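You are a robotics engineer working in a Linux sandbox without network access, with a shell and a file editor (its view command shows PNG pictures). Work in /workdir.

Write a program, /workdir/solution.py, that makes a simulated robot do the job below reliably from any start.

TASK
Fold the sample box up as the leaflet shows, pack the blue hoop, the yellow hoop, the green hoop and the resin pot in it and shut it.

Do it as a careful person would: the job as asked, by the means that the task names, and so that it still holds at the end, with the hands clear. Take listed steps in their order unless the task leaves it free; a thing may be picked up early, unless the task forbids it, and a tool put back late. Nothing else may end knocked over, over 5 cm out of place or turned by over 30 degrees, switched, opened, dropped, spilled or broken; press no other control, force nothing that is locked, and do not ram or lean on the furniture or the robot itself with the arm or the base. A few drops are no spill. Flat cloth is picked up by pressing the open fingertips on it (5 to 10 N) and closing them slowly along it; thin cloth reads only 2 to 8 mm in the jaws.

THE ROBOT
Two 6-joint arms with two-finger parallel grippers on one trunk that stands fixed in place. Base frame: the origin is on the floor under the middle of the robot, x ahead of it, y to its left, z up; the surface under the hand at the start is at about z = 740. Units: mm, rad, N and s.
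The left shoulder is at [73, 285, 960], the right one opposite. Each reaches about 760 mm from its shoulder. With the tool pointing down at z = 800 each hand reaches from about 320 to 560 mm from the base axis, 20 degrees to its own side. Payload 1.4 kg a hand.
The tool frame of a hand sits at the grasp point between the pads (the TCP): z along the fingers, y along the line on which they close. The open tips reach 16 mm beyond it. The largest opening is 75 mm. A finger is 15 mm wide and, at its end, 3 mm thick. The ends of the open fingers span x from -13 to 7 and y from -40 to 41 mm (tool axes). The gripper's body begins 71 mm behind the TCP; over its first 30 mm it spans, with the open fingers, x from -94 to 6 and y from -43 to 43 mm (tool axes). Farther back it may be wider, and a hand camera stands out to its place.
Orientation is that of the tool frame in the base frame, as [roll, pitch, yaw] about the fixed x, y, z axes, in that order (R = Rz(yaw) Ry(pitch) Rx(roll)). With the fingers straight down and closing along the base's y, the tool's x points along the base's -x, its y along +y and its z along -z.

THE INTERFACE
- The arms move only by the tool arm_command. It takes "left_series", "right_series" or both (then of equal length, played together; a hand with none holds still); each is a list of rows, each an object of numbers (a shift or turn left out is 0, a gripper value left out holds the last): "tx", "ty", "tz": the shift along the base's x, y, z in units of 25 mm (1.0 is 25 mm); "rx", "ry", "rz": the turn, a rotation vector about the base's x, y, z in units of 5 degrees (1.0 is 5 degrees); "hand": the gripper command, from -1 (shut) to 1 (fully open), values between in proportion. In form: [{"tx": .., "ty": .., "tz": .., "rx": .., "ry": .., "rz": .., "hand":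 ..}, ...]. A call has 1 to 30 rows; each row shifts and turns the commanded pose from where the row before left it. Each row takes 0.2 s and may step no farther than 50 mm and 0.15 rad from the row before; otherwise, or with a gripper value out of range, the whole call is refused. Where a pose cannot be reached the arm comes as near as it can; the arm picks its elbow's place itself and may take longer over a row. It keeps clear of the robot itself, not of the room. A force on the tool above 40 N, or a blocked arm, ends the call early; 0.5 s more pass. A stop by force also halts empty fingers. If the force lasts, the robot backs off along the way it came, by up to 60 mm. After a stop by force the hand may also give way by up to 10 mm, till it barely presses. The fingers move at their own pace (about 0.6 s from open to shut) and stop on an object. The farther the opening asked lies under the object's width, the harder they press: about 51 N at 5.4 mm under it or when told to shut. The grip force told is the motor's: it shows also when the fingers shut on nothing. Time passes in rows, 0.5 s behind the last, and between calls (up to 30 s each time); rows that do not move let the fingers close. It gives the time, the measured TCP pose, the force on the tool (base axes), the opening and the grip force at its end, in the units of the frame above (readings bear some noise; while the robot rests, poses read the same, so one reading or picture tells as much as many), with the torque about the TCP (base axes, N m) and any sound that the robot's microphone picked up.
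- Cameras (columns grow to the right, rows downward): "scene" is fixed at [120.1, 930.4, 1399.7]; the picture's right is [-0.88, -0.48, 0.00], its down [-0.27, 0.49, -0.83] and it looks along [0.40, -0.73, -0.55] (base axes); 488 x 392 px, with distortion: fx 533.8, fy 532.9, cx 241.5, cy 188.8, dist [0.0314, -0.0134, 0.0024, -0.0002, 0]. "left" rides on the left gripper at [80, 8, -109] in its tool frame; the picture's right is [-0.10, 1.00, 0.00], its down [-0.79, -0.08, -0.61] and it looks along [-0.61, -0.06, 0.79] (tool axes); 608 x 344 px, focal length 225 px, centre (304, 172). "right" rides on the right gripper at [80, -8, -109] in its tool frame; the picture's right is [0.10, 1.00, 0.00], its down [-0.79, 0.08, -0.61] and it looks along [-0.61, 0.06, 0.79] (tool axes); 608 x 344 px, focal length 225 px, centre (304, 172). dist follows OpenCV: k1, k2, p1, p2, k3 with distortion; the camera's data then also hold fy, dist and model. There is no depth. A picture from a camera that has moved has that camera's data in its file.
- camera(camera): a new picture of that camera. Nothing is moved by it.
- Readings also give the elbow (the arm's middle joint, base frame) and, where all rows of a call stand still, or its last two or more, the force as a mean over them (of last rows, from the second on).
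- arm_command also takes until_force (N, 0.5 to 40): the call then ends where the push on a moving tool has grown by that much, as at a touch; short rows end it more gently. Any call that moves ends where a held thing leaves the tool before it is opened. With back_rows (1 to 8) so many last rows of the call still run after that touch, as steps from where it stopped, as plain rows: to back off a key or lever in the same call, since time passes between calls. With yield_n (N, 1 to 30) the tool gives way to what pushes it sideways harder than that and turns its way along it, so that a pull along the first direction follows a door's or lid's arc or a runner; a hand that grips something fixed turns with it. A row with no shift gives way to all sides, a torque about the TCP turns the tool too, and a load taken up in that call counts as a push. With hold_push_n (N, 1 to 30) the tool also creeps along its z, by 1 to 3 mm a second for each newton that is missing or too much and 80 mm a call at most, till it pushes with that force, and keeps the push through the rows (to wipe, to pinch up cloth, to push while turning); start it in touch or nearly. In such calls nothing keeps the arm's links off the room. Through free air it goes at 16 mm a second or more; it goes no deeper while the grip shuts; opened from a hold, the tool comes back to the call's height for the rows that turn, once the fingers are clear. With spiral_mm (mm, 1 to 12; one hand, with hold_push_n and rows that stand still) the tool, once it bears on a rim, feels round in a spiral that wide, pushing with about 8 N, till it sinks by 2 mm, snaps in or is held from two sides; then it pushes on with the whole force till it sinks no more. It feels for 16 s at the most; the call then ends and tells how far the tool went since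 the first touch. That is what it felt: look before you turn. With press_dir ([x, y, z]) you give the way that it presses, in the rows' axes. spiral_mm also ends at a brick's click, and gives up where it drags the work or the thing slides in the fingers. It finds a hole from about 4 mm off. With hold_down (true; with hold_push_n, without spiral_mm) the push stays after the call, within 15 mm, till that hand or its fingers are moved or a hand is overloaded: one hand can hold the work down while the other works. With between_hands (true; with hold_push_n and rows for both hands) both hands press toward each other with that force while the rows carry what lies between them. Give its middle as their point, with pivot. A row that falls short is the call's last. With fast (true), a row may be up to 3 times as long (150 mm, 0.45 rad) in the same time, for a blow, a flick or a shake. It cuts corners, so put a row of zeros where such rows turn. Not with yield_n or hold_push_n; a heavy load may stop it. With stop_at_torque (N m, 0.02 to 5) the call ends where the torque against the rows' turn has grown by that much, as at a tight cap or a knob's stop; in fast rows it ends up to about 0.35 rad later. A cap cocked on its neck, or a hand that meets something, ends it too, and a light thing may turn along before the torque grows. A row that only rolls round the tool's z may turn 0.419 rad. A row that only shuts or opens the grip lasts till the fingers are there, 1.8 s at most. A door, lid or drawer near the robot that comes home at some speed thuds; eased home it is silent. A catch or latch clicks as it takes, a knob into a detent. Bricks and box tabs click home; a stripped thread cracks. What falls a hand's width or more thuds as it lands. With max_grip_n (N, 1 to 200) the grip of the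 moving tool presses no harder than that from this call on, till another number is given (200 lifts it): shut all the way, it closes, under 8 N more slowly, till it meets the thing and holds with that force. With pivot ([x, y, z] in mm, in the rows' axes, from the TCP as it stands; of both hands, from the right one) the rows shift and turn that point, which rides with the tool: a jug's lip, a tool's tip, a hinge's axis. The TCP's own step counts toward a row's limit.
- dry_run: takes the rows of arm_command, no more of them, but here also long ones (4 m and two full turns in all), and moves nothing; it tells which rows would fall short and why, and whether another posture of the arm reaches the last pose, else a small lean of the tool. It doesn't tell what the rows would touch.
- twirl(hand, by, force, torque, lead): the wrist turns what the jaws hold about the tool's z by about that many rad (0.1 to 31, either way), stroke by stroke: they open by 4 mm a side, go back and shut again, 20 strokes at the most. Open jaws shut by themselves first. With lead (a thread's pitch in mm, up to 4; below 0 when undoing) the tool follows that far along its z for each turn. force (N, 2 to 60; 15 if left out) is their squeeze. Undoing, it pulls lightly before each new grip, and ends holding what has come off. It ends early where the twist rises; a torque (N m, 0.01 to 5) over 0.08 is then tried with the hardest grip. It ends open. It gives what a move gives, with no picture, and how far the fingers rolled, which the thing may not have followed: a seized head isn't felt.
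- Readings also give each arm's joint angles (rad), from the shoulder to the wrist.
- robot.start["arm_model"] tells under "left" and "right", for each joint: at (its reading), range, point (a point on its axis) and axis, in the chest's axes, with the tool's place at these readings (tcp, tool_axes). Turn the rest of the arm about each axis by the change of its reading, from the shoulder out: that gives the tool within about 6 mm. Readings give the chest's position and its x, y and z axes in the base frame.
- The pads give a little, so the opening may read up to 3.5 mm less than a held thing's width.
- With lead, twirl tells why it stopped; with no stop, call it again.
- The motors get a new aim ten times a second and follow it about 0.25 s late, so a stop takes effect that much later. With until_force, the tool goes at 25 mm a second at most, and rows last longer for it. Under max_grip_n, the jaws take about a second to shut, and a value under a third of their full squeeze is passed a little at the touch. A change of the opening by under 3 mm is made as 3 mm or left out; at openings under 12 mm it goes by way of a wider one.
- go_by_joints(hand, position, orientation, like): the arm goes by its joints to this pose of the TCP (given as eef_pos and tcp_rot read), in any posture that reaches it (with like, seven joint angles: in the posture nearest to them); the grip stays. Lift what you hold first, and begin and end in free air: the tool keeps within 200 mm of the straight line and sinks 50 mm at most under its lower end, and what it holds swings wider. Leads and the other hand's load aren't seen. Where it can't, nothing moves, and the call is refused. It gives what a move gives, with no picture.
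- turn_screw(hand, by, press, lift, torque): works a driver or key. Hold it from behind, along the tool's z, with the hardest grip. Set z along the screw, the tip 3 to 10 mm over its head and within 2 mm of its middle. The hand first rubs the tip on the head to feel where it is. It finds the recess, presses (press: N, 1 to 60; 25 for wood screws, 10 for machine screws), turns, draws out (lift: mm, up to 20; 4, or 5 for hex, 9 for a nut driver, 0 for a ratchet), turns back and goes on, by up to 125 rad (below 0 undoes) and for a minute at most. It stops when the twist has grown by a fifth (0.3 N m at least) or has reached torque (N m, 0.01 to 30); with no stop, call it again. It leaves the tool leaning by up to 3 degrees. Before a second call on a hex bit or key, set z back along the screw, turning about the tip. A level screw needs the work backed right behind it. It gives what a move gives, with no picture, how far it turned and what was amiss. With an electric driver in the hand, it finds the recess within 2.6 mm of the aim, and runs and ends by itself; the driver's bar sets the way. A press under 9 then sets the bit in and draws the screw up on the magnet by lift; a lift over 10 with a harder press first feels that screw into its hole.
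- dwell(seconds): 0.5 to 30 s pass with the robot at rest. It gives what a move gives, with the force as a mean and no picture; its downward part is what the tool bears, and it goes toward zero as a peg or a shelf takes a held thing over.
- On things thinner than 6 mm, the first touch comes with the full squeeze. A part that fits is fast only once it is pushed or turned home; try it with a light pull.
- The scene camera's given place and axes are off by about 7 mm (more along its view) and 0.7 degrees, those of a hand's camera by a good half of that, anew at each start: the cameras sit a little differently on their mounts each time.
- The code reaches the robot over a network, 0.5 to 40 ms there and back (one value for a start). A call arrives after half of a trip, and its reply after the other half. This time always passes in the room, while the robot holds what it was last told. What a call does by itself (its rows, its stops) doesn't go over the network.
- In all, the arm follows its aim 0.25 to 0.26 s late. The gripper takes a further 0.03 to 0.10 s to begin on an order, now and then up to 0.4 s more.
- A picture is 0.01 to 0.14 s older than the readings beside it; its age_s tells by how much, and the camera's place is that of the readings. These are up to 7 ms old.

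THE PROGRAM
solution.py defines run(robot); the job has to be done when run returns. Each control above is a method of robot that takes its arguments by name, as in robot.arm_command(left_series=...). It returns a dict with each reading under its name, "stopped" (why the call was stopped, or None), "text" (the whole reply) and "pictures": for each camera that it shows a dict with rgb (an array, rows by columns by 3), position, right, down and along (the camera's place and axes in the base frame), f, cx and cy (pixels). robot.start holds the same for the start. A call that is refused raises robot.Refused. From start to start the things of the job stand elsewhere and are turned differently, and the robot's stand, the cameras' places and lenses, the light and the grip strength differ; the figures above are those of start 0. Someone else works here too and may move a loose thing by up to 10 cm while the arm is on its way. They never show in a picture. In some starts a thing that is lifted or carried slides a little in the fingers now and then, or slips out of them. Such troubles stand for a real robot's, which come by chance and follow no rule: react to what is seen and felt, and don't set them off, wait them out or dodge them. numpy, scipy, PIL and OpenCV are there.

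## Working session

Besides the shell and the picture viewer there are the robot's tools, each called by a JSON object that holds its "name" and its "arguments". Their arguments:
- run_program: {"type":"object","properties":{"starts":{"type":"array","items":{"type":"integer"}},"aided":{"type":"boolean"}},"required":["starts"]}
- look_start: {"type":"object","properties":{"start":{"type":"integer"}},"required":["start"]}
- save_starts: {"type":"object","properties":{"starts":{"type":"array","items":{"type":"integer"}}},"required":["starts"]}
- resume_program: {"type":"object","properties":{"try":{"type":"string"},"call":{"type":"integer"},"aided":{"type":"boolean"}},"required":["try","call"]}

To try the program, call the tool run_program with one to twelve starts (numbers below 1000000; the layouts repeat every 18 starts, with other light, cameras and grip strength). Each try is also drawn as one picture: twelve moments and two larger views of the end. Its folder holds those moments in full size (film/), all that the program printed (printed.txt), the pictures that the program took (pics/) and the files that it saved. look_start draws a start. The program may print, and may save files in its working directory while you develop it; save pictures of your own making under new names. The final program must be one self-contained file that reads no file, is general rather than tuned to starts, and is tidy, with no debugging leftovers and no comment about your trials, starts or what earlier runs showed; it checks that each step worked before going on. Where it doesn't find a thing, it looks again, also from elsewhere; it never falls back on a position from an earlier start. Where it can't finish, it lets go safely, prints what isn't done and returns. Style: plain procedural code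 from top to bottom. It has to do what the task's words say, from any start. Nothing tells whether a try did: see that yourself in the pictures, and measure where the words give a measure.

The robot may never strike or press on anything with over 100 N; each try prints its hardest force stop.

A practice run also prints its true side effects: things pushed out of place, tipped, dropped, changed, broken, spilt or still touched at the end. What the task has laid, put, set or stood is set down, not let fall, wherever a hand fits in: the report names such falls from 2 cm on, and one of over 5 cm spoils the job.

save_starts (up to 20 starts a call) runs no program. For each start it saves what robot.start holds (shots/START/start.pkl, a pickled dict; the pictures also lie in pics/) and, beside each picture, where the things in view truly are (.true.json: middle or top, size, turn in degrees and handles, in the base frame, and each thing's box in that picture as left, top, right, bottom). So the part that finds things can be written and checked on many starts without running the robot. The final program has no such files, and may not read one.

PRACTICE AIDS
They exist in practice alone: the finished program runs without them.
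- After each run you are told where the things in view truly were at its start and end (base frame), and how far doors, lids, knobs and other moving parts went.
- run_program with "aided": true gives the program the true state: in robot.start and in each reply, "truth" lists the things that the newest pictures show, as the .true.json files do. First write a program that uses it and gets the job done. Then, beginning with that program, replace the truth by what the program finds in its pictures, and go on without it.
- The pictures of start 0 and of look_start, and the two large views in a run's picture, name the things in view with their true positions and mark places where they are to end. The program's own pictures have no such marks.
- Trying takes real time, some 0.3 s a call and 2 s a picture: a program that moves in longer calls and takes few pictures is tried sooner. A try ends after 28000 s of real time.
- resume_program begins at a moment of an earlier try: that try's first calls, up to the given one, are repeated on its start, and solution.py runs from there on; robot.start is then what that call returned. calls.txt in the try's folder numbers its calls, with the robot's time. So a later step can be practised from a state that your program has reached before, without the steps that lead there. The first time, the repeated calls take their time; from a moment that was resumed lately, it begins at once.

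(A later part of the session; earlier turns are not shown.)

View /workdir/runs/091_start0/film.png

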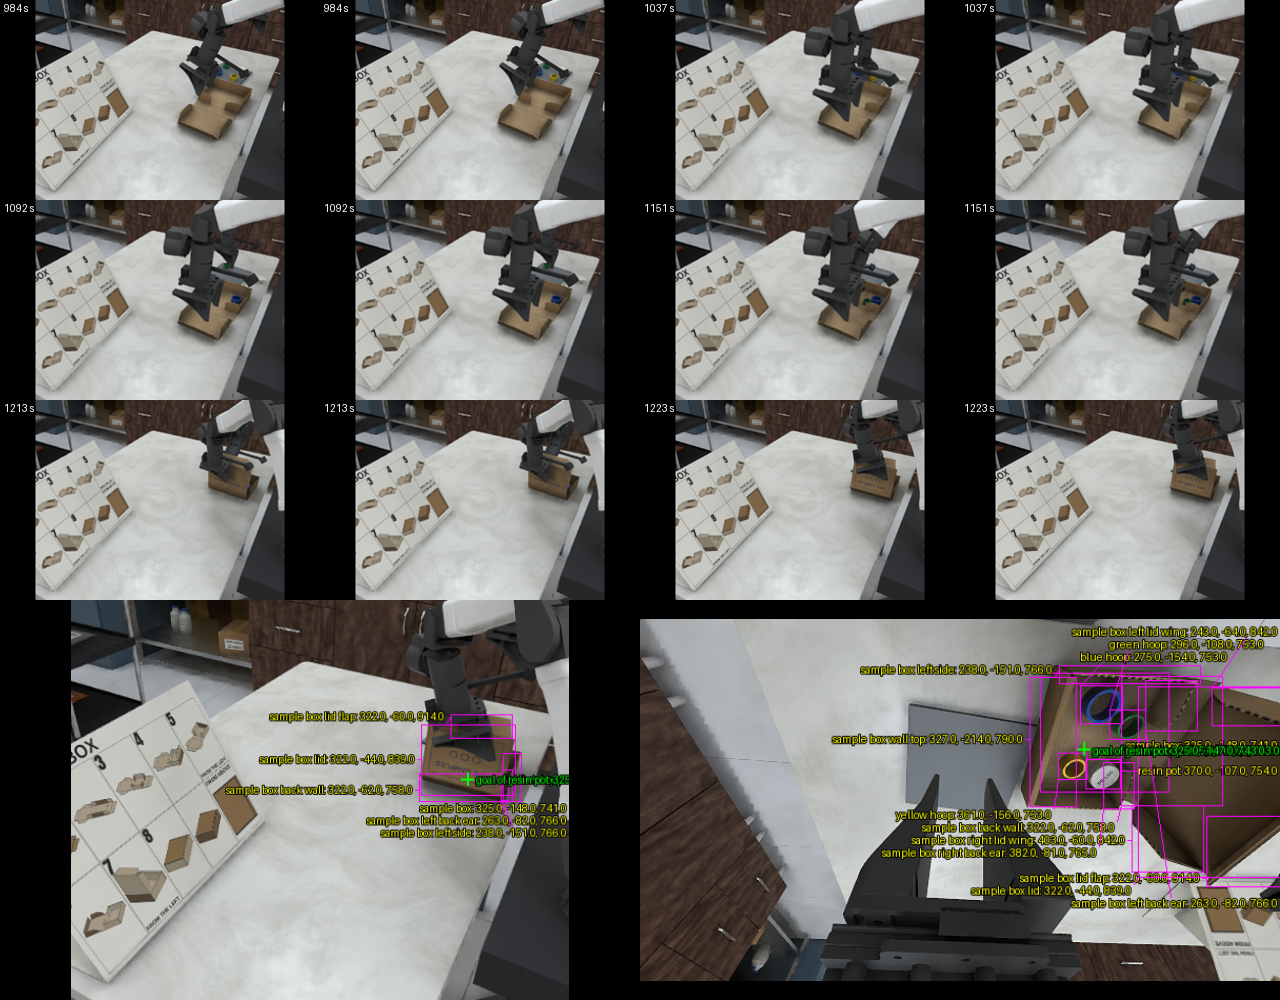

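```bash
cd /workdir && wc -l src/* && cat solution.py && cat hooks.py
```

```text
  470 src/p1.py
  426 src/p2.py
  121 src/p3.py
  260 src/p4.py
   92 src/p5.py
  145 src/p6.py
  111 src/p7.py
   10 src/p9.py
 1635 total
import sys; sys.path.insert(0,'/workdir')
from hooks import *
from box import *
import box as b
def run(robot):
    start(robot,saved='087_start0/raise_wings_and_flap',cheat=True)
    st=pickle.loads(pickle.load(open('/workdir/runs/090_start0/spot652.pkl','rb'))['state']); st.pop('reply'); state.update(st); H['n']=652
    b.spot_things(ZERO,110)
    steps('pack','shut_lid')
"""dev only: logging, dumps, checkpoints"""
import sys,pickle,inspect,time,traceback,numpy as np,shutil
import box as b
np.set_printoptions(precision=1,suppress=True,linewidth=220)
H={'n':0,'truth':{},'G':None,'verbose':False}; LOG=open('log.txt','w'); shutil.copy('/workdir/box.py','box_used.py')
def short(n): return ''.join(w[0] for w in n.replace('lid wing','wing').split())
def true_angles(): return {n:t['now'] for n,t in H['truth'].items() if 'now' in t}
def true_pose():
    t=H['truth'].get('sample box')
    if not t: return None
    p=np.r_[t['centre'][:2],t['yaw']+90]
    if H['G'] is not None: e,t0=H['G']; p=np.r_[e[:2]+b.spin(b.UP*(e[2]-t0[2]))[:2,:2]@(p[:2]-t0[:2]),p[2]+e[2]-t0[2]]
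    return p
def angs(): return ' '.join(f"{short(n)}={a:.{1 if H.get('fine') and 'side' in n else 0}f}" for n,a in sorted(true_angles().items()) if abs(a)>.5)
def tab():
    a=true_angles(); f,w,i=[a.get(n,0) for n in ('front wall','wall top','inner wall')]
    p=np.array([-69.1,0,1.4])+47.9*b.ray(-b.U,f)+6.8*b.ray(-b.U,f+w)+49.3*b.ray(-b.U,f+w+i)
    return f'tab({p[0]:.1f},{p[2]:.1f})' if f+w+i>220 else ''
def log(*a,show=False):
    print(*a,file=LOG,flush=True)
    if show or H['verbose']: print(*a)
def caller():
    fs=[f for f in inspect.stack(0) if f.filename.endswith('box.py') or f.filename.endswith('solution.py')]
    fs=[f for f in fs if f.function not in ('command','drive','go','take')]
    return '<'.join(f'{f.function}:{f.lineno}' for f in fs[:2])
class Proxy:
    def __init__(s,r): s.r=r; s.start=r.start; s.Refused=r.Refused; s.note(r.start)
    def note(s,r):
        if 'truth' in r: H['truth'].update({t['name'].replace('sample box ',''):t for t in r['truth']})
    def __getattr__(s,name):
        def f(**kw):
            r=getattr(s.r,name)(**kw); H['n']+=1
            if name=='dry_run': return r
            s.note(r)
            if name=='camera':
                H['pic']=r['pictures'][kw['camera']]; return r
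            old=b.state['reply']; b.state['reply']=r; out=[H['n'],f"{r['clock']:.0f}s",caller()]
            for h in b.HANDS:
                if h+'_series' in kw and 'box' in b.state:
                    p,R=b.where(h); a,Q=b.aim_of(h)
                    out+=[h[0].upper(),len(kw[h+'_series']),a,'e',p-a,'F',(r[h+'_wrist_force']@b.state['box'][1]).round(0),f"o{r[h+'_opening']:.1f} g{r[h+'_grip_force']:.0f}"]
                elif 'box' in b.state and abs(b.state[h]['push']).max()>0: out+=[h[0],(r[h+'_wrist_force']@b.state['box'][1]).round(0)]
            txt=[l[:170] for l in r['text'].split('\n') if 'heard' in l or 'out of reach' in l]
            stop=r['stopped'] or ''; bad=stop and 'as was asked' not in stop
            log(*out,'|',angs(),tab(),*txt,stop[:90] if bad else '')
            if bad or txt: print('!',*out[:3],*txt,stop[:90] if bad else '')
            b.state['reply']=old
            return r
        return f
def snapshot(): return {k:v for k,v in b.state.items() if k not in ('robot','reply')}
_look=b.look
def look(hand):
    names=list(b.state['doubtful'])
    st=pickle.dumps(dict(snapshot(),reply={k:v for k,v in b.state['reply'].items() if k not in ('pictures','truth')})); ok=_look(hand); tp=true_pose(); ta=true_angles()
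    pickle.dump(dict(state=st,hand=hand,names=names,pic=H['pic'],pose=tp,angles=ta,things=H['truth']),open(f"look{H['n']:03d}.pkl",'wb'))
    e=b.box_pose()-tp if tp is not None else 0
    log(H['n'],'LOOK',hand[0],caller(),ok,'%d %.2f'%b.state['support'],b.box_pose(),'err',e,*[f"{short(n)}={a:.0f}/{ta.get(n,0):.0f}" for n,a in b.state['angles'].items() if n in names or abs(a-ta.get(n,a))>4],show=not ok or abs(np.max(abs(e)))>3 or any(abs(b.state['angles'][n]-ta.get(n,0))>6 for n in names))
    if H.get('cheat'):
        b.state['angles'].update({n:(a if abs(a)>.5 else 0.) for n,a in ta.items() if n in b.PANELS and abs(a-b.state['angles'][n])>5})
        if not ok: b.set_box(*tp); b.state['doubtful']=[]
        return True
    return ok
b.look=look
_choose=b.choose
def choose(*a,**k):
    r=_choose(*a,**k); log('CHOOSE',caller(),f'{r[0]:.0f}',*r[1:3],show=False); return r
b.choose=choose
def save(name):
    pickle.dump((snapshot(),H['n'],H['G'],H['truth']),open(name+'.pkl','wb')); log('SAVED',name,'call',H['n'],time.strftime('%H:%M'),f"{b.state['reply']['clock']:.0f}s",b.box_pose(),angs(),show=True)
def start(robot,saved=None,**opts):
    H.update(opts); b.begin(Proxy(robot))
    if saved:
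        st,H['n'],H['G'],t=pickle.load(open('/workdir/runs/'+saved+'.pkl','rb')); b.state.update(st); H['truth']={**t,**H['truth']}
def steps(*names):
    for n in names:
        try: getattr(b,n)()
        except Exception: print(traceback.format_exc(limit=-2)); return False
        if n=='find_blank' and H['truth']:
            tp=true_pose(); H['G']=(b.box_pose(),tp); log('frame',b.box_pose()-tp,*b.state['errors'].values())
        save(n)
    return True
def which(robot,run,step):
    """the checkpoint of this run (any start) whose clock fits best"""
    import glob,os
    c=[]
    for f in glob.glob(f'/workdir/runs/{run}*/{step}.pkl'):
        st=pickle.load(open(f,'rb'))[0]
        c.append((sum(np.linalg.norm(st[h]['command'][0]-robot.start[h+'_eef_pos']) for h in b.HANDS),f[len('/workdir/runs/'):-4]))
    print('resume',min(c)); assert min(c)[0]<70; return min(c)[1]
_spot=b.spot_things
def spot_things(around,reach):
    st=pickle.dumps(dict(snapshot(),reply={k:v for k,v in b.state['reply'].items() if k not in ('pictures','truth')})); r=_spot(around,reach)
    pickle.dump(dict(state=st,hand='right',pic=H['pic'],around=around,reach=reach,things=H['truth']),open(f"spot{H['n']:03d}.pkl",'wb'))
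    log(H['n'],'SPOT',caller(),'%.2f'%b.state['support'][1],*[f"{n.split()[0]} {b.state['things'][n][:2]} e{b.to_base(b.state['things'][n],b.DOWN)[0][:2]-H['truth'][n]['centre'][:2] if n in H['truth'] else ''}" for n in r])
    return r
b.spot_things=spot_things
```

```bash
cd /workdir && cat src/p1.py
```

```text
"""Folds a mailer box from its flat blank, packs three hoops and a pot in it and shuts it.

Lengths are in mm, forces in N, joint angles in rad and all other angles in degrees. The hands' ways are
given in the box's frame: its origin lies on the table under the middle of the box's floor, u points from
the front wall to the lid, v to the left and z up. A waypoint is (fingertip, tool axes[, push[, opening]]).
"""
import itertools
import re

import cv2
import numpy as np
from scipy.ndimage import map_coordinates
from scipy.optimize import least_squares
from scipy.spatial.distance import cdist
from scipy.spatial.transform import Rotation

DEG = np.pi / 180
U, V, UP = np.eye(3)
ZERO = np.zeros(3)
DOWN = np.diag([-1., 1, -1])
TABLE = 740
HANDS = ('left', 'right')
OTHER = {'left': 'right', 'right': 'left'}
SIDE = {'left': 1, 'right': -1}

state = {}


# ---------------------------------------------------------------- geometry

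def vec(*values):
    return np.array(values, float)


def unit(vector):
    return vector / np.linalg.norm(vector, axis=-1, keepdims=True)


def sin(angle):
    return np.sin(angle * DEG)


def cos(angle):
    return np.cos(angle * DEG)


def lean(component):
    """The angle between a unit vector and the plane from which it has this component."""
    return abs(np.arcsin(np.clip(component, -1, 1))) / DEG


def spin(vector):
    """The rotation matrix of a rotation vector in degrees."""
    return Rotation.from_rotvec(vector * DEG).as_matrix()


def spin_of(matrix):
    return Rotation.from_matrix(matrix).as_rotvec() / DEG


def ray(out, angle):
    """The level direction out, raised by the angle."""
    return out * cos(angle) + UP * sin(angle)


def axes_of(closing, along=-UP):
    """Tool axes with the fingers along one direction and closing along another."""
    return np.array([np.cross(closing, along), closing, along]).T


# ---------------------------------------------------------------- the arms

LOW = vec(-2.583, -1.536, .035, -1.536, .035, -2.059)
HIGH = vec(3.019, 2.059, 3.054, 1.536, 3.107, 2.059)
LINKS = vec(20, 264, np.hypot(245, 60), 74)
BEND = np.arctan2(60, 245)
CUFF_TO_TCP = vec(44, 0, 166.4)
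TIP = vec(2.5, 0, 16)
JOINT_LAG = vec(.03, .25, .17, .72, .75, .65) * DEG
JOINT_STIFFNESS = vec(250, 250, 220, 18, 14, 9) * 1000
CAMERA_PLACE = {hand: vec(80, 7.8 * SIDE[hand], -109.2) for hand in HANDS}
CAMERA_AXES = {hand: spin(spin_of(vec((-.097 * s, -.787, -.609), (.995, -.077 * s, -.06 * s), (0, -.612, .791))))
               for hand, s in SIDE.items()}


def arm_points(hand, q):
    """Shoulder, elbow, wrist and cuff for joint angles of shape (..., 6)."""
    pitch = np.cumsum(q[..., :4] * vec(0, 1, 1, 1), -1) + vec(np.pi / 2, 0, -BEND, 0)
    out, up = np.cumsum(LINKS * np.sin(pitch), -1), np.cumsum(LINKS * np.cos(pitch), -1)
    yaw = -SIDE[hand] * q[..., :1]
    return np.stack([60 + out * np.cos(yaw), 300 * SIDE[hand] + out * np.sin(yaw), 960 + up], -1)


def forward(hand, q):
    """The TCP's pose for these joint angles."""
    s = -SIDE[hand]
    cuff = Rotation.from_euler('ZYX', np.stack([s * q[..., 0], q[..., 1:4].sum(-1), s * (q[..., 4] - np.pi / 2)], -1))
    axes = (cuff * Rotation.from_rotvec(s * q[..., 5:] * UP)).as_matrix()
    return arm_points(hand, q)[..., 3, :] + axes @ CUFF_TO_TCP, axes


def inverse(hand, tcp, axes):
    """The joint angles for poses of the TCP."""
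    s = -SIDE[hand]
    cuff = tcp - axes @ CUFF_TO_TCP - vec(60, -300 * s, 960)
    yaw = np.arctan2(cuff[..., 1], cuff[..., 0])
    ahead = np.cos(yaw)[..., None] * axes[..., 0, :] + np.sin(yaw)[..., None] * axes[..., 1, :]
    aside = np.cos(yaw)[..., None] * axes[..., 1, :] - np.sin(yaw)[..., None] * axes[..., 0, :]
    pitch = np.arctan2(ahead[..., 2], axes[..., 2, 2]) % (2 * np.pi)
    swing = -np.arcsin(np.clip(aside[..., 2], -1, 1))
    along = np.sin(pitch) * ahead[..., 0] + np.cos(pitch) * axes[..., 2, 0]
    roll = np.arctan2(np.cos(swing) * aside[..., 0] + np.sin(swing) * along,
                      np.cos(pitch) * ahead[..., 0] - np.sin(pitch) * axes[..., 2, 0])
    out = np.hypot(cuff[..., 0], cuff[..., 1]) - LINKS[0] - LINKS[3] * np.sin(pitch)
    up = cuff[..., 2] - LINKS[3] * np.cos(pitch)
    upper, fore = LINKS[1:3]
    elbow = np.arccos(np.clip((out ** 2 + up ** 2 - upper ** 2 - fore ** 2) / (2 * upper * fore), -1, 1))
    shoulder = np.arctan2(out, up) - np.arctan2(fore * np.sin(elbow), upper + fore * np.cos(elbow))
    return np.stack([s * yaw, shoulder, elbow + BEND, pitch - shoulder - elbow - BEND, np.pi / 2 + s * swing,
                     s * roll], -1)


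def sag(q):
    """How far gravity bends the joints beyond their readings."""
    fore, pitch = q[1] + q[2] - BEND, q[1:4].sum()
    return DEG * vec(0, 0, -.7 * np.sin(fore), .75 * np.sin(pitch) * np.sin(q[4]), .3 * np.cos(pitch) * np.cos(q[4]), 0)


def true_tool(hand, q, errors):
    """Where the TCP truly is. The errors are those of the joints (6), the base (3) and the camera's mount (6)."""
    tcp, axes = forward(hand, q + errors[:6] * DEG + sag(q))
    return tcp + errors[6:9], axes


def true_camera(hand, q, errors):
    tcp, axes = true_tool(hand, q, errors)
    return tcp + axes @ (CAMERA_PLACE[hand] + errors[12:]), axes @ spin(errors[9:12]) @ CAMERA_AXES[hand]


def joints_for(hand, tip, axes):
    """The joint readings at which the fingertip truly has this pose in the base frame."""
    errors = state['errors'][hand]
    q = inverse(hand, tip - axes @ TIP - errors[6:9], axes) - errors[:6] * DEG
    return q - sag(q - sag(q))


def joint_torques(hand, q, push):
    """The joint torques with which the fingertip exerts this force and torque."""
    tcp, axes = forward(hand, q + np.vstack([np.zeros(6), np.eye(6) * 1e-5]))
    tip = tcp + axes @ TIP
    return np.c_[tip[1:] - tip[0], spin_of(axes[1:] @ axes[0].T) * DEG] @ push / 1e-5


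# ---------------------------------------------------------------- moving

def to_base(point, axes):
    origin, frame = state['box']
    return origin + frame @ point, frame @ axes


def to_box(point, axes):
    origin, frame = state['box']
    return (point - origin) @ frame, frame.T @ axes


def reading(hand):
    reply = state['reply']
    return vec(*reply[hand + '_eef_pos']), Rotation.from_euler('xyz', reply[hand + '_tcp_rot']).as_matrix()


def opening_of(hand):
    return state['reply'][hand + '_opening']


def measured(hand):
    """The fingertip's true pose in the base frame."""
    tcp, axes = true_tool(hand, inverse(hand, *reading(hand)), state['errors'][hand])
    return tcp + axes @ TIP, axes


def where(hand):
    return to_box(*measured(hand))


def aim_of(hand):
    return to_box(*state[hand]['aim'])


def restart(hand):
    """Takes the measured pose as the commanded one, as the robot does after a stop."""
    state[hand] = {'command': reading(hand), 'aim': measured(hand), 'push': np.zeros(6), 'lag': np.zeros(6)}


def command(**arguments):
    reply = state['reply'] = state['robot'].arm_command(**arguments)
    if re.search(r'heard.*click', reply['text']):
        note_lock()
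    return reply


def gripper_value(opening):
    return float(np.clip(opening / 37.5 - 1, -1, 1))


def grip(hand, opening, force=200):
    """Opens or shuts the fingers and gives the opening they come to."""
    command(**{hand + '_series': [{'hand': gripper_value(opening)}]}, max_grip_n=force)
    return opening_of(hand)


def subdivide(hand, way, step, turn):
    """Cuts a way into small steps in the base frame."""
    (tip, axes), push, opening = state[hand]['aim'], state[hand]['push'], opening_of(hand)
    steps = []
    for point in way:
        new_tip, new_axes = to_base(*point[:2])
        new_push = np.r_[point[2] if len(point) > 2 else ZERO, ZERO][:6]
        new_push = (new_push.reshape(2, 3) @ state['box'][1].T).ravel()
        new_opening = point[3] if len(point) > 3 else opening
        twist = spin_of(new_axes @ axes.T)
        count = 1 + int(max(np.linalg.norm(new_tip - tip) / step, np.linalg.norm(twist) / turn,
                            np.linalg.norm((new_push - push)[:3]) / 4))
        for k in np.arange(1, count + 1) / count:
            steps.append((tip + (new_tip - tip) * k, spin(twist * k) @ axes, push + (new_push - push) * k,
                          opening + (new_opening - opening) * k if len(point) > 3 else None))
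        tip, axes, push, opening = new_tip, new_axes, new_push, new_opening
    return steps


def row_for(hand, tip, axes, push, opening):
    """The next row. It leads the soft joints by their friction and by what the push bends them."""
    arm = state[hand]
    q = joints_for(hand, tip, axes)
    arm['lag'] = np.clip(arm['lag'] + (q - joints_for(hand, *arm['aim'])) / (.25 * DEG), -1, 1)
    q = q + JOINT_LAG * arm['lag'] + joint_torques(hand, q, push) / JOINT_STIFFNESS
    tcp, turned = forward(hand, np.clip(q, LOW + vec(0, 0, BEND, 0, 0, 0) + .005, HIGH - .005))
    shift, twist = tcp - arm['command'][0], spin_of(turned @ arm['command'][1].T)
    scale = 1 / max(1, np.linalg.norm(shift) / 49, np.linalg.norm(twist) / 8.4)
    arm.update(command=(arm['command'][0] + shift * scale, spin(twist * scale) @ arm['command'][1]),
               aim=(tip, axes), push=push)
    row = dict(zip(('tx', 'ty', 'tz', 'rx', 'ry', 'rz'), map(float, np.r_[shift / 25, twist / 5] * scale)))
    return row if opening is None else dict(row, hand=gripper_value(opening))


def drive(ways, step=25, turn=5.2, opening=None, settle=False, **options):
    """Moves one hand or both along their ways, and raises an error where they are held up.

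    An opening is asked for in the first row. With settle the way ends in free air, and what the joints fall
    short there is made up for from then on.
    """
    steps = {hand: subdivide(hand, way, step, turn) for hand, way in ways.items()}
    count, done = max(map(len, steps.values())), 0
    while done < count:
        series = {}
        for hand in ways:
            points = (steps[hand] + steps[hand][-1:] * count)[done:min(count, done + 30)]
            series[hand + '_series'] = rows = [row_for(hand, *point) for point in points]
            if opening is not None and not done:
                rows[0]['hand'] = gripper_value(opening)
        reply = command(**series, **options)
        stop = reply['stopped'] or ''
        short = [hand for hand in ways if hand + ' hand out of reach' in reply['text']]
        missed = max([np.linalg.norm(reading(hand)[0] - state[hand]['command'][0]) for hand in short], default=0)
        for hand in HANDS:
            if hand in ways and "row's line" in stop:
                state[hand]['command'][0][2], state[hand]['aim'][0][2] = reading(hand)[0][2], measured(hand)[0][2]
            elif stop and (hand in ways or hand + ' hand' in stop) or hand in short:
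                restart(hand)
            elif stop:
                renew_push(hand)
        released = re.search(r'row (\d+).*left the tool', stop)
        if 'as was asked' in stop:
            return
        if missed > 30 or stop and not released and "row's line" not in stop:
            raise RuntimeError(f'the arm was held up ({stop or "out of reach"})')
        done += max(1, int(released[1])) if released else 30
    for hand in ways if settle else ():
        wanted, read, told = forward(hand, joints_for(hand, *state[hand]['aim'])), reading(hand), state[hand]['command']
        state[hand]['command'] = (told[0] + .7 * (read[0] - wanted[0]),
                                  spin(.7 * spin_of(read[1] @ wanted[1].T)) @ told[1])


def go(hand, way, **options):
    drive({hand: way}, **options)


def renew_push(hand):
    """Makes a resting hand press again where a stop of the other one has ended its push."""
    push = state[hand]['push'][:3]
    if push @ (push / 2 + state['reply'][hand + '_wrist_force']) > 0:
        restart(hand)
        go(hand, [(*where(hand), push @ state['box'][1])])


def parking_pose(hand):
    return to_box(vec(300, 330 * SIDE[hand], 930), DOWN)


def joint_way(hand, goal, detour):
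    """The poses of a way by the joints that bends toward the parking pose and is never under its lower end."""
    start, errors = aim_of(hand), state['errors'][hand]
    first, last, parked = (joints_for(hand, *to_base(*pose)) for pose in (start, goal, parking_pose(hand)))
    shares = np.linspace(0, 1, 41)[:, None]
    straight = first + (last - first) * shares
    joints = straight + detour * np.sin(np.pi * shares) * (parked - straight) * (1, 1, 1, 1, 1, 0)
    tcp, axes = forward(hand, joints)
    pace = np.max([abs(np.diff(joints, axis=0)).max(1) / .11, np.linalg.norm(np.diff(tcp, axis=0), axis=1) / 35,
                   np.linalg.norm(spin_of(axes[1:] @ axes[:-1].swapaxes(1, 2)), axis=1) / 6.5], 0)
    pace, way = np.r_[0, np.cumsum(pace)], []
    for share in np.linspace(0, pace[-1], int(pace[-1]) + 2)[1:-1]:
        tcp, axes = true_tool(hand, vec(*[np.interp(share, pace, column) for column in joints.T]), errors)
        tip, axes = to_box(tcp + axes @ TIP, axes)
        way.append((vec(tip[0], tip[1], max(tip[2], min(start[0][2], goal[0][2]))), axes))
    return way + [goal]


def travel(hand, tip, axes, opening=None):
    """Goes by the joints to a pose in free air, round the other arm."""
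    def gap(way):
        own = room_taken(hand, way, 75)
        return (cdist(own[:, :3], other[:, :3]) - own[:, 3:] - other[:, 3]).min()

    other = room_taken(OTHER[hand], [aim_of(OTHER[hand])], opening_of(OTHER[hand]))
    enough = min(30, gap([aim_of(hand), (tip, axes)]) - 3)
    way = max((joint_way(hand, (tip, axes), detour) for detour in (0, .25, .5, .75, 1)),
              key=lambda way: min(gap(way), enough))
    options = {} if opening is None else {'opening': opening, 'max_grip_n': 200}
    go(hand, way, step=45, turn=8, settle=True, **options)


def rise(hand, height):
    tip, axes = aim_of(hand)
    if tip[2] < height - 20:
        go(hand, [(vec(tip[0], tip[1], height), axes)])


def hover(hand, tip, axes, opening=None, height=75):
    """Brings the hand over a pose, above the walls of the box."""
    rise(hand, min(height, 75))
    travel(hand, vec(tip[0], tip[1], height), axes, opening)


def park(hand):
    """Takes the hand out of the other's way."""
    if np.linalg.norm(aim_of(hand)[0] - parking_pose(hand)[0]) > 30:
        rise(hand, 110)
        travel(hand, *parking_pose(hand))


def touch(hand, tip, axes):
    """Lowers the fingertip until it meets something and gives how far above this pose that was."""
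    go(hand, [(tip + UP * 8, axes)], step=15, settle=True)
    go(hand, [(tip - UP * 6, axes)], step=3, until_force=3)
    return where(hand)[0][2] - tip[2]


def let_go(hand, height=75):
    """Takes a pressing fingertip off, straight up from where it has got to."""
    tip, axes = where(hand)
    go(hand, [(tip + UP * 5, axes), (vec(tip[0], tip[1], height), axes)], step=15, settle=True)


def withdraw():
    """Opens the fingers a little, draws them back along themselves and parks both hands, the higher one first."""
    hands = sorted(HANDS, key=lambda hand: -where(hand)[0][2])
    for hand in hands:
        restart(hand)
        tip, axes = where(hand)
        if tip[2] < 140:
            grip(hand, opening_of(hand) + 12)
            go(hand, [(tip + unit(UP - axes[:, 2]) * 60, axes)], step=12)
    for hand in hands:
        park(hand)


# ---------------------------------------------------------------- choosing a way

TIP_CORNERS = vec((-4.5, -2, 0), (-4.5, 2, 0), (4, -2, 0), (4, 2, 0))
STIFF_LINE = unit(CUFF_TO_TCP + TIP)
GRID_ORIGIN, GRID_STEP, GRID_SIZE = vec(0, -500, 700), 10, (80, 100, 65)
ATTITUDES = np.array([spin(vec(sin(way), -cos(way), 0) * tilt) @ spin(UP * roll) @ DOWN
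                      for tilt in range(0, 61, 5)
                      for way in np.linspace(0, 360, max(1, int(sin(tilt) * 72)), endpoint=False)
                      for roll in range(0, 360, 10)])


def overhang(axes, direction):
    """How far the end of the shut fingers stands out from the fingertip in this direction."""
    return (TIP_CORNERS @ axes.T @ direction).max()


def hand_spheres(opening):
    """Spheres (x, y, z, radius) that fill the fingers, the gripper and its camera, from the fingertip."""
    spheres = []
    for back in (8, 18, 30, 44, 58, 72, 87):
        radius = 1 + .1 * back
        spheres += [(x, s * (opening / 2 + radius), 16 - back, radius) for s in (1, -1)
                    for x in np.linspace(6.5 - radius, radius - 2 - .95 * back, 2 + back // 22)]
    spheres += [(x, y, -88, 18) for x in (-78, -44, -10) for y in (-36, 0, 36)]
    spheres += [(-44, 0, -120, 36), (-44, 0, -166, 36), (80, 0, -109, 22), (50, 0, -115, 12), (22, 0, -118, 12)]
    return vec(*spheres) - np.r_[TIP, 0]


def postures(hand, tips, axes, opening=None):
    """For poses in the box's frame: how far the joints are from their limits, or the arm's spheres."""
    (origin, frame), errors = state['box'], state['errors'][hand]
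    tips, axes = origin + tips @ frame.T, frame @ axes
    q = inverse(hand, tips - axes @ TIP - errors[6:9], axes) - errors[:6] * DEG
    if opening is None:
        return np.minimum(np.minimum(q - LOW, HIGH - q).min(-1), (q[..., 2] - BEND) / 2 - .1)
    shape, joints = hand_spheres(opening), arm_points(hand, q) + errors[6:9]
    share = np.maximum(0, 1 - abs(np.r_[0:1:.2, 1:2:1 / 6, 2, 2.5][:, None] - np.arange(4)))
    wrist, cuff = joints[..., 2:3, :], joints[..., 3:, :]
    across_arm = np.cross(UP, joints[..., :1, :] - vec(60, 300 * SIDE[hand], 960) - errors[6:9])
    motor = cuff + unit(np.cross(cuff - wrist, across_arm)) * vec([38], [74])
    centres = np.concatenate([tips[..., None, :] + shape[:, :3] @ axes.swapaxes(-1, -2), share @ joints, motor], -2)
    radii = np.r_[shape[:, 3], [38] * (len(share) - 2), 48, 42, 34, 34]
    return np.concatenate([centres, np.broadcast_to(radii[:, None], centres.shape[:-1] + (1,))], -1)


def room_taken(hand, way, opening=0):
    """The spheres that the arm fills along a way."""
    return postures(hand, vec(*[p[0] for p in way]), vec(*[p[1] for p in way]), opening).reshape(-1, 4)


def obstacles(*spheres):
    """A grid of the distances from these spheres, up to 90 mm."""
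    grid = np.full(GRID_SIZE, 90.)
    for *centre, radius in np.vstack(spheres):
        cell, reach = (centre - GRID_ORIGIN) / GRID_STEP, (radius + 90) / GRID_STEP
        window = tuple(map(slice, *np.clip([cell - reach, cell + reach + 1], 0, GRID_SIZE).astype(int)))
        x, y, z = ((index - middle) ** 2 for index, middle in zip(np.ogrid[window], cell))
        grid[window] = np.minimum(grid[window], np.sqrt(x + y + z) * GRID_STEP - radius)
    return grid


def cheapest(hand, tips, axes, costs, avoid=None, opening=0, margin=.15, room=15):
    """Of n ways, as tips (n, k, 3) and axes (n, k, 3, 3), the cheapest: its cost and its index.

    Coming near a joint limit, the table, the robot's stand or the obstacles to avoid adds to the cost.
    """
    shape = (len(costs), max(tips.shape[-2], axes.shape[-3]), 3)
    tips, axes = np.broadcast_to(tips, shape), np.broadcast_to(axes, shape + (3,))
    spare = postures(hand, tips, axes).min(1)
    costs = costs + 300 * np.maximum(0, margin - spare) + 1000 * (spare < 0)
    best = (np.inf, 0)
    for some in np.array_split(np.argsort(costs), 1 + len(costs) // 100):
        if costs[some[0]] > best[0]:
            break
        spheres = postures(hand, tips[some], axes[some], opening).reshape(len(some), -1, 4)
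        x, _, z, radius = spheres.transpose(2, 0, 1)
        gaps = np.minimum(z - TABLE, np.hypot(np.maximum(0, x - 170), np.maximum(0, z - 852)))
        gaps = np.where(radius > 9.9, gaps, np.inf)
        if avoid is not None:
            cells = ((spheres[..., :3] - GRID_ORIGIN) / GRID_STEP).transpose(2, 0, 1)
            gaps = np.minimum(gaps, map_coordinates(avoid, cells, order=1, cval=90))
        gaps = (gaps - radius).min(1)
        total = costs[some] + 2 * np.maximum(0, room - gaps) + 3 * np.maximum(0, 8 - gaps)
        best = min(best, (total.min(), some[total.argmin()]))
    return best


def choose(hands, options, make_way, cost, **limits):
    """Tries the hands with every combination of options; gives the best's cost, hand, options and way."""
    combinations = list(itertools.product(*options))
    ways = [make_way(*combination) for combination in combinations]
    tips, axes = (vec(*[[point[i] for point in way] for way in ways]) for i in (0, 1))
    costs = vec(*[cost(*combination) for combination in combinations])
    (total, index), hand = min((cheapest(hand, tips, axes, costs, **limits), hand) for hand in hands)
    return total, hand, combinations[index], ways[index]
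```

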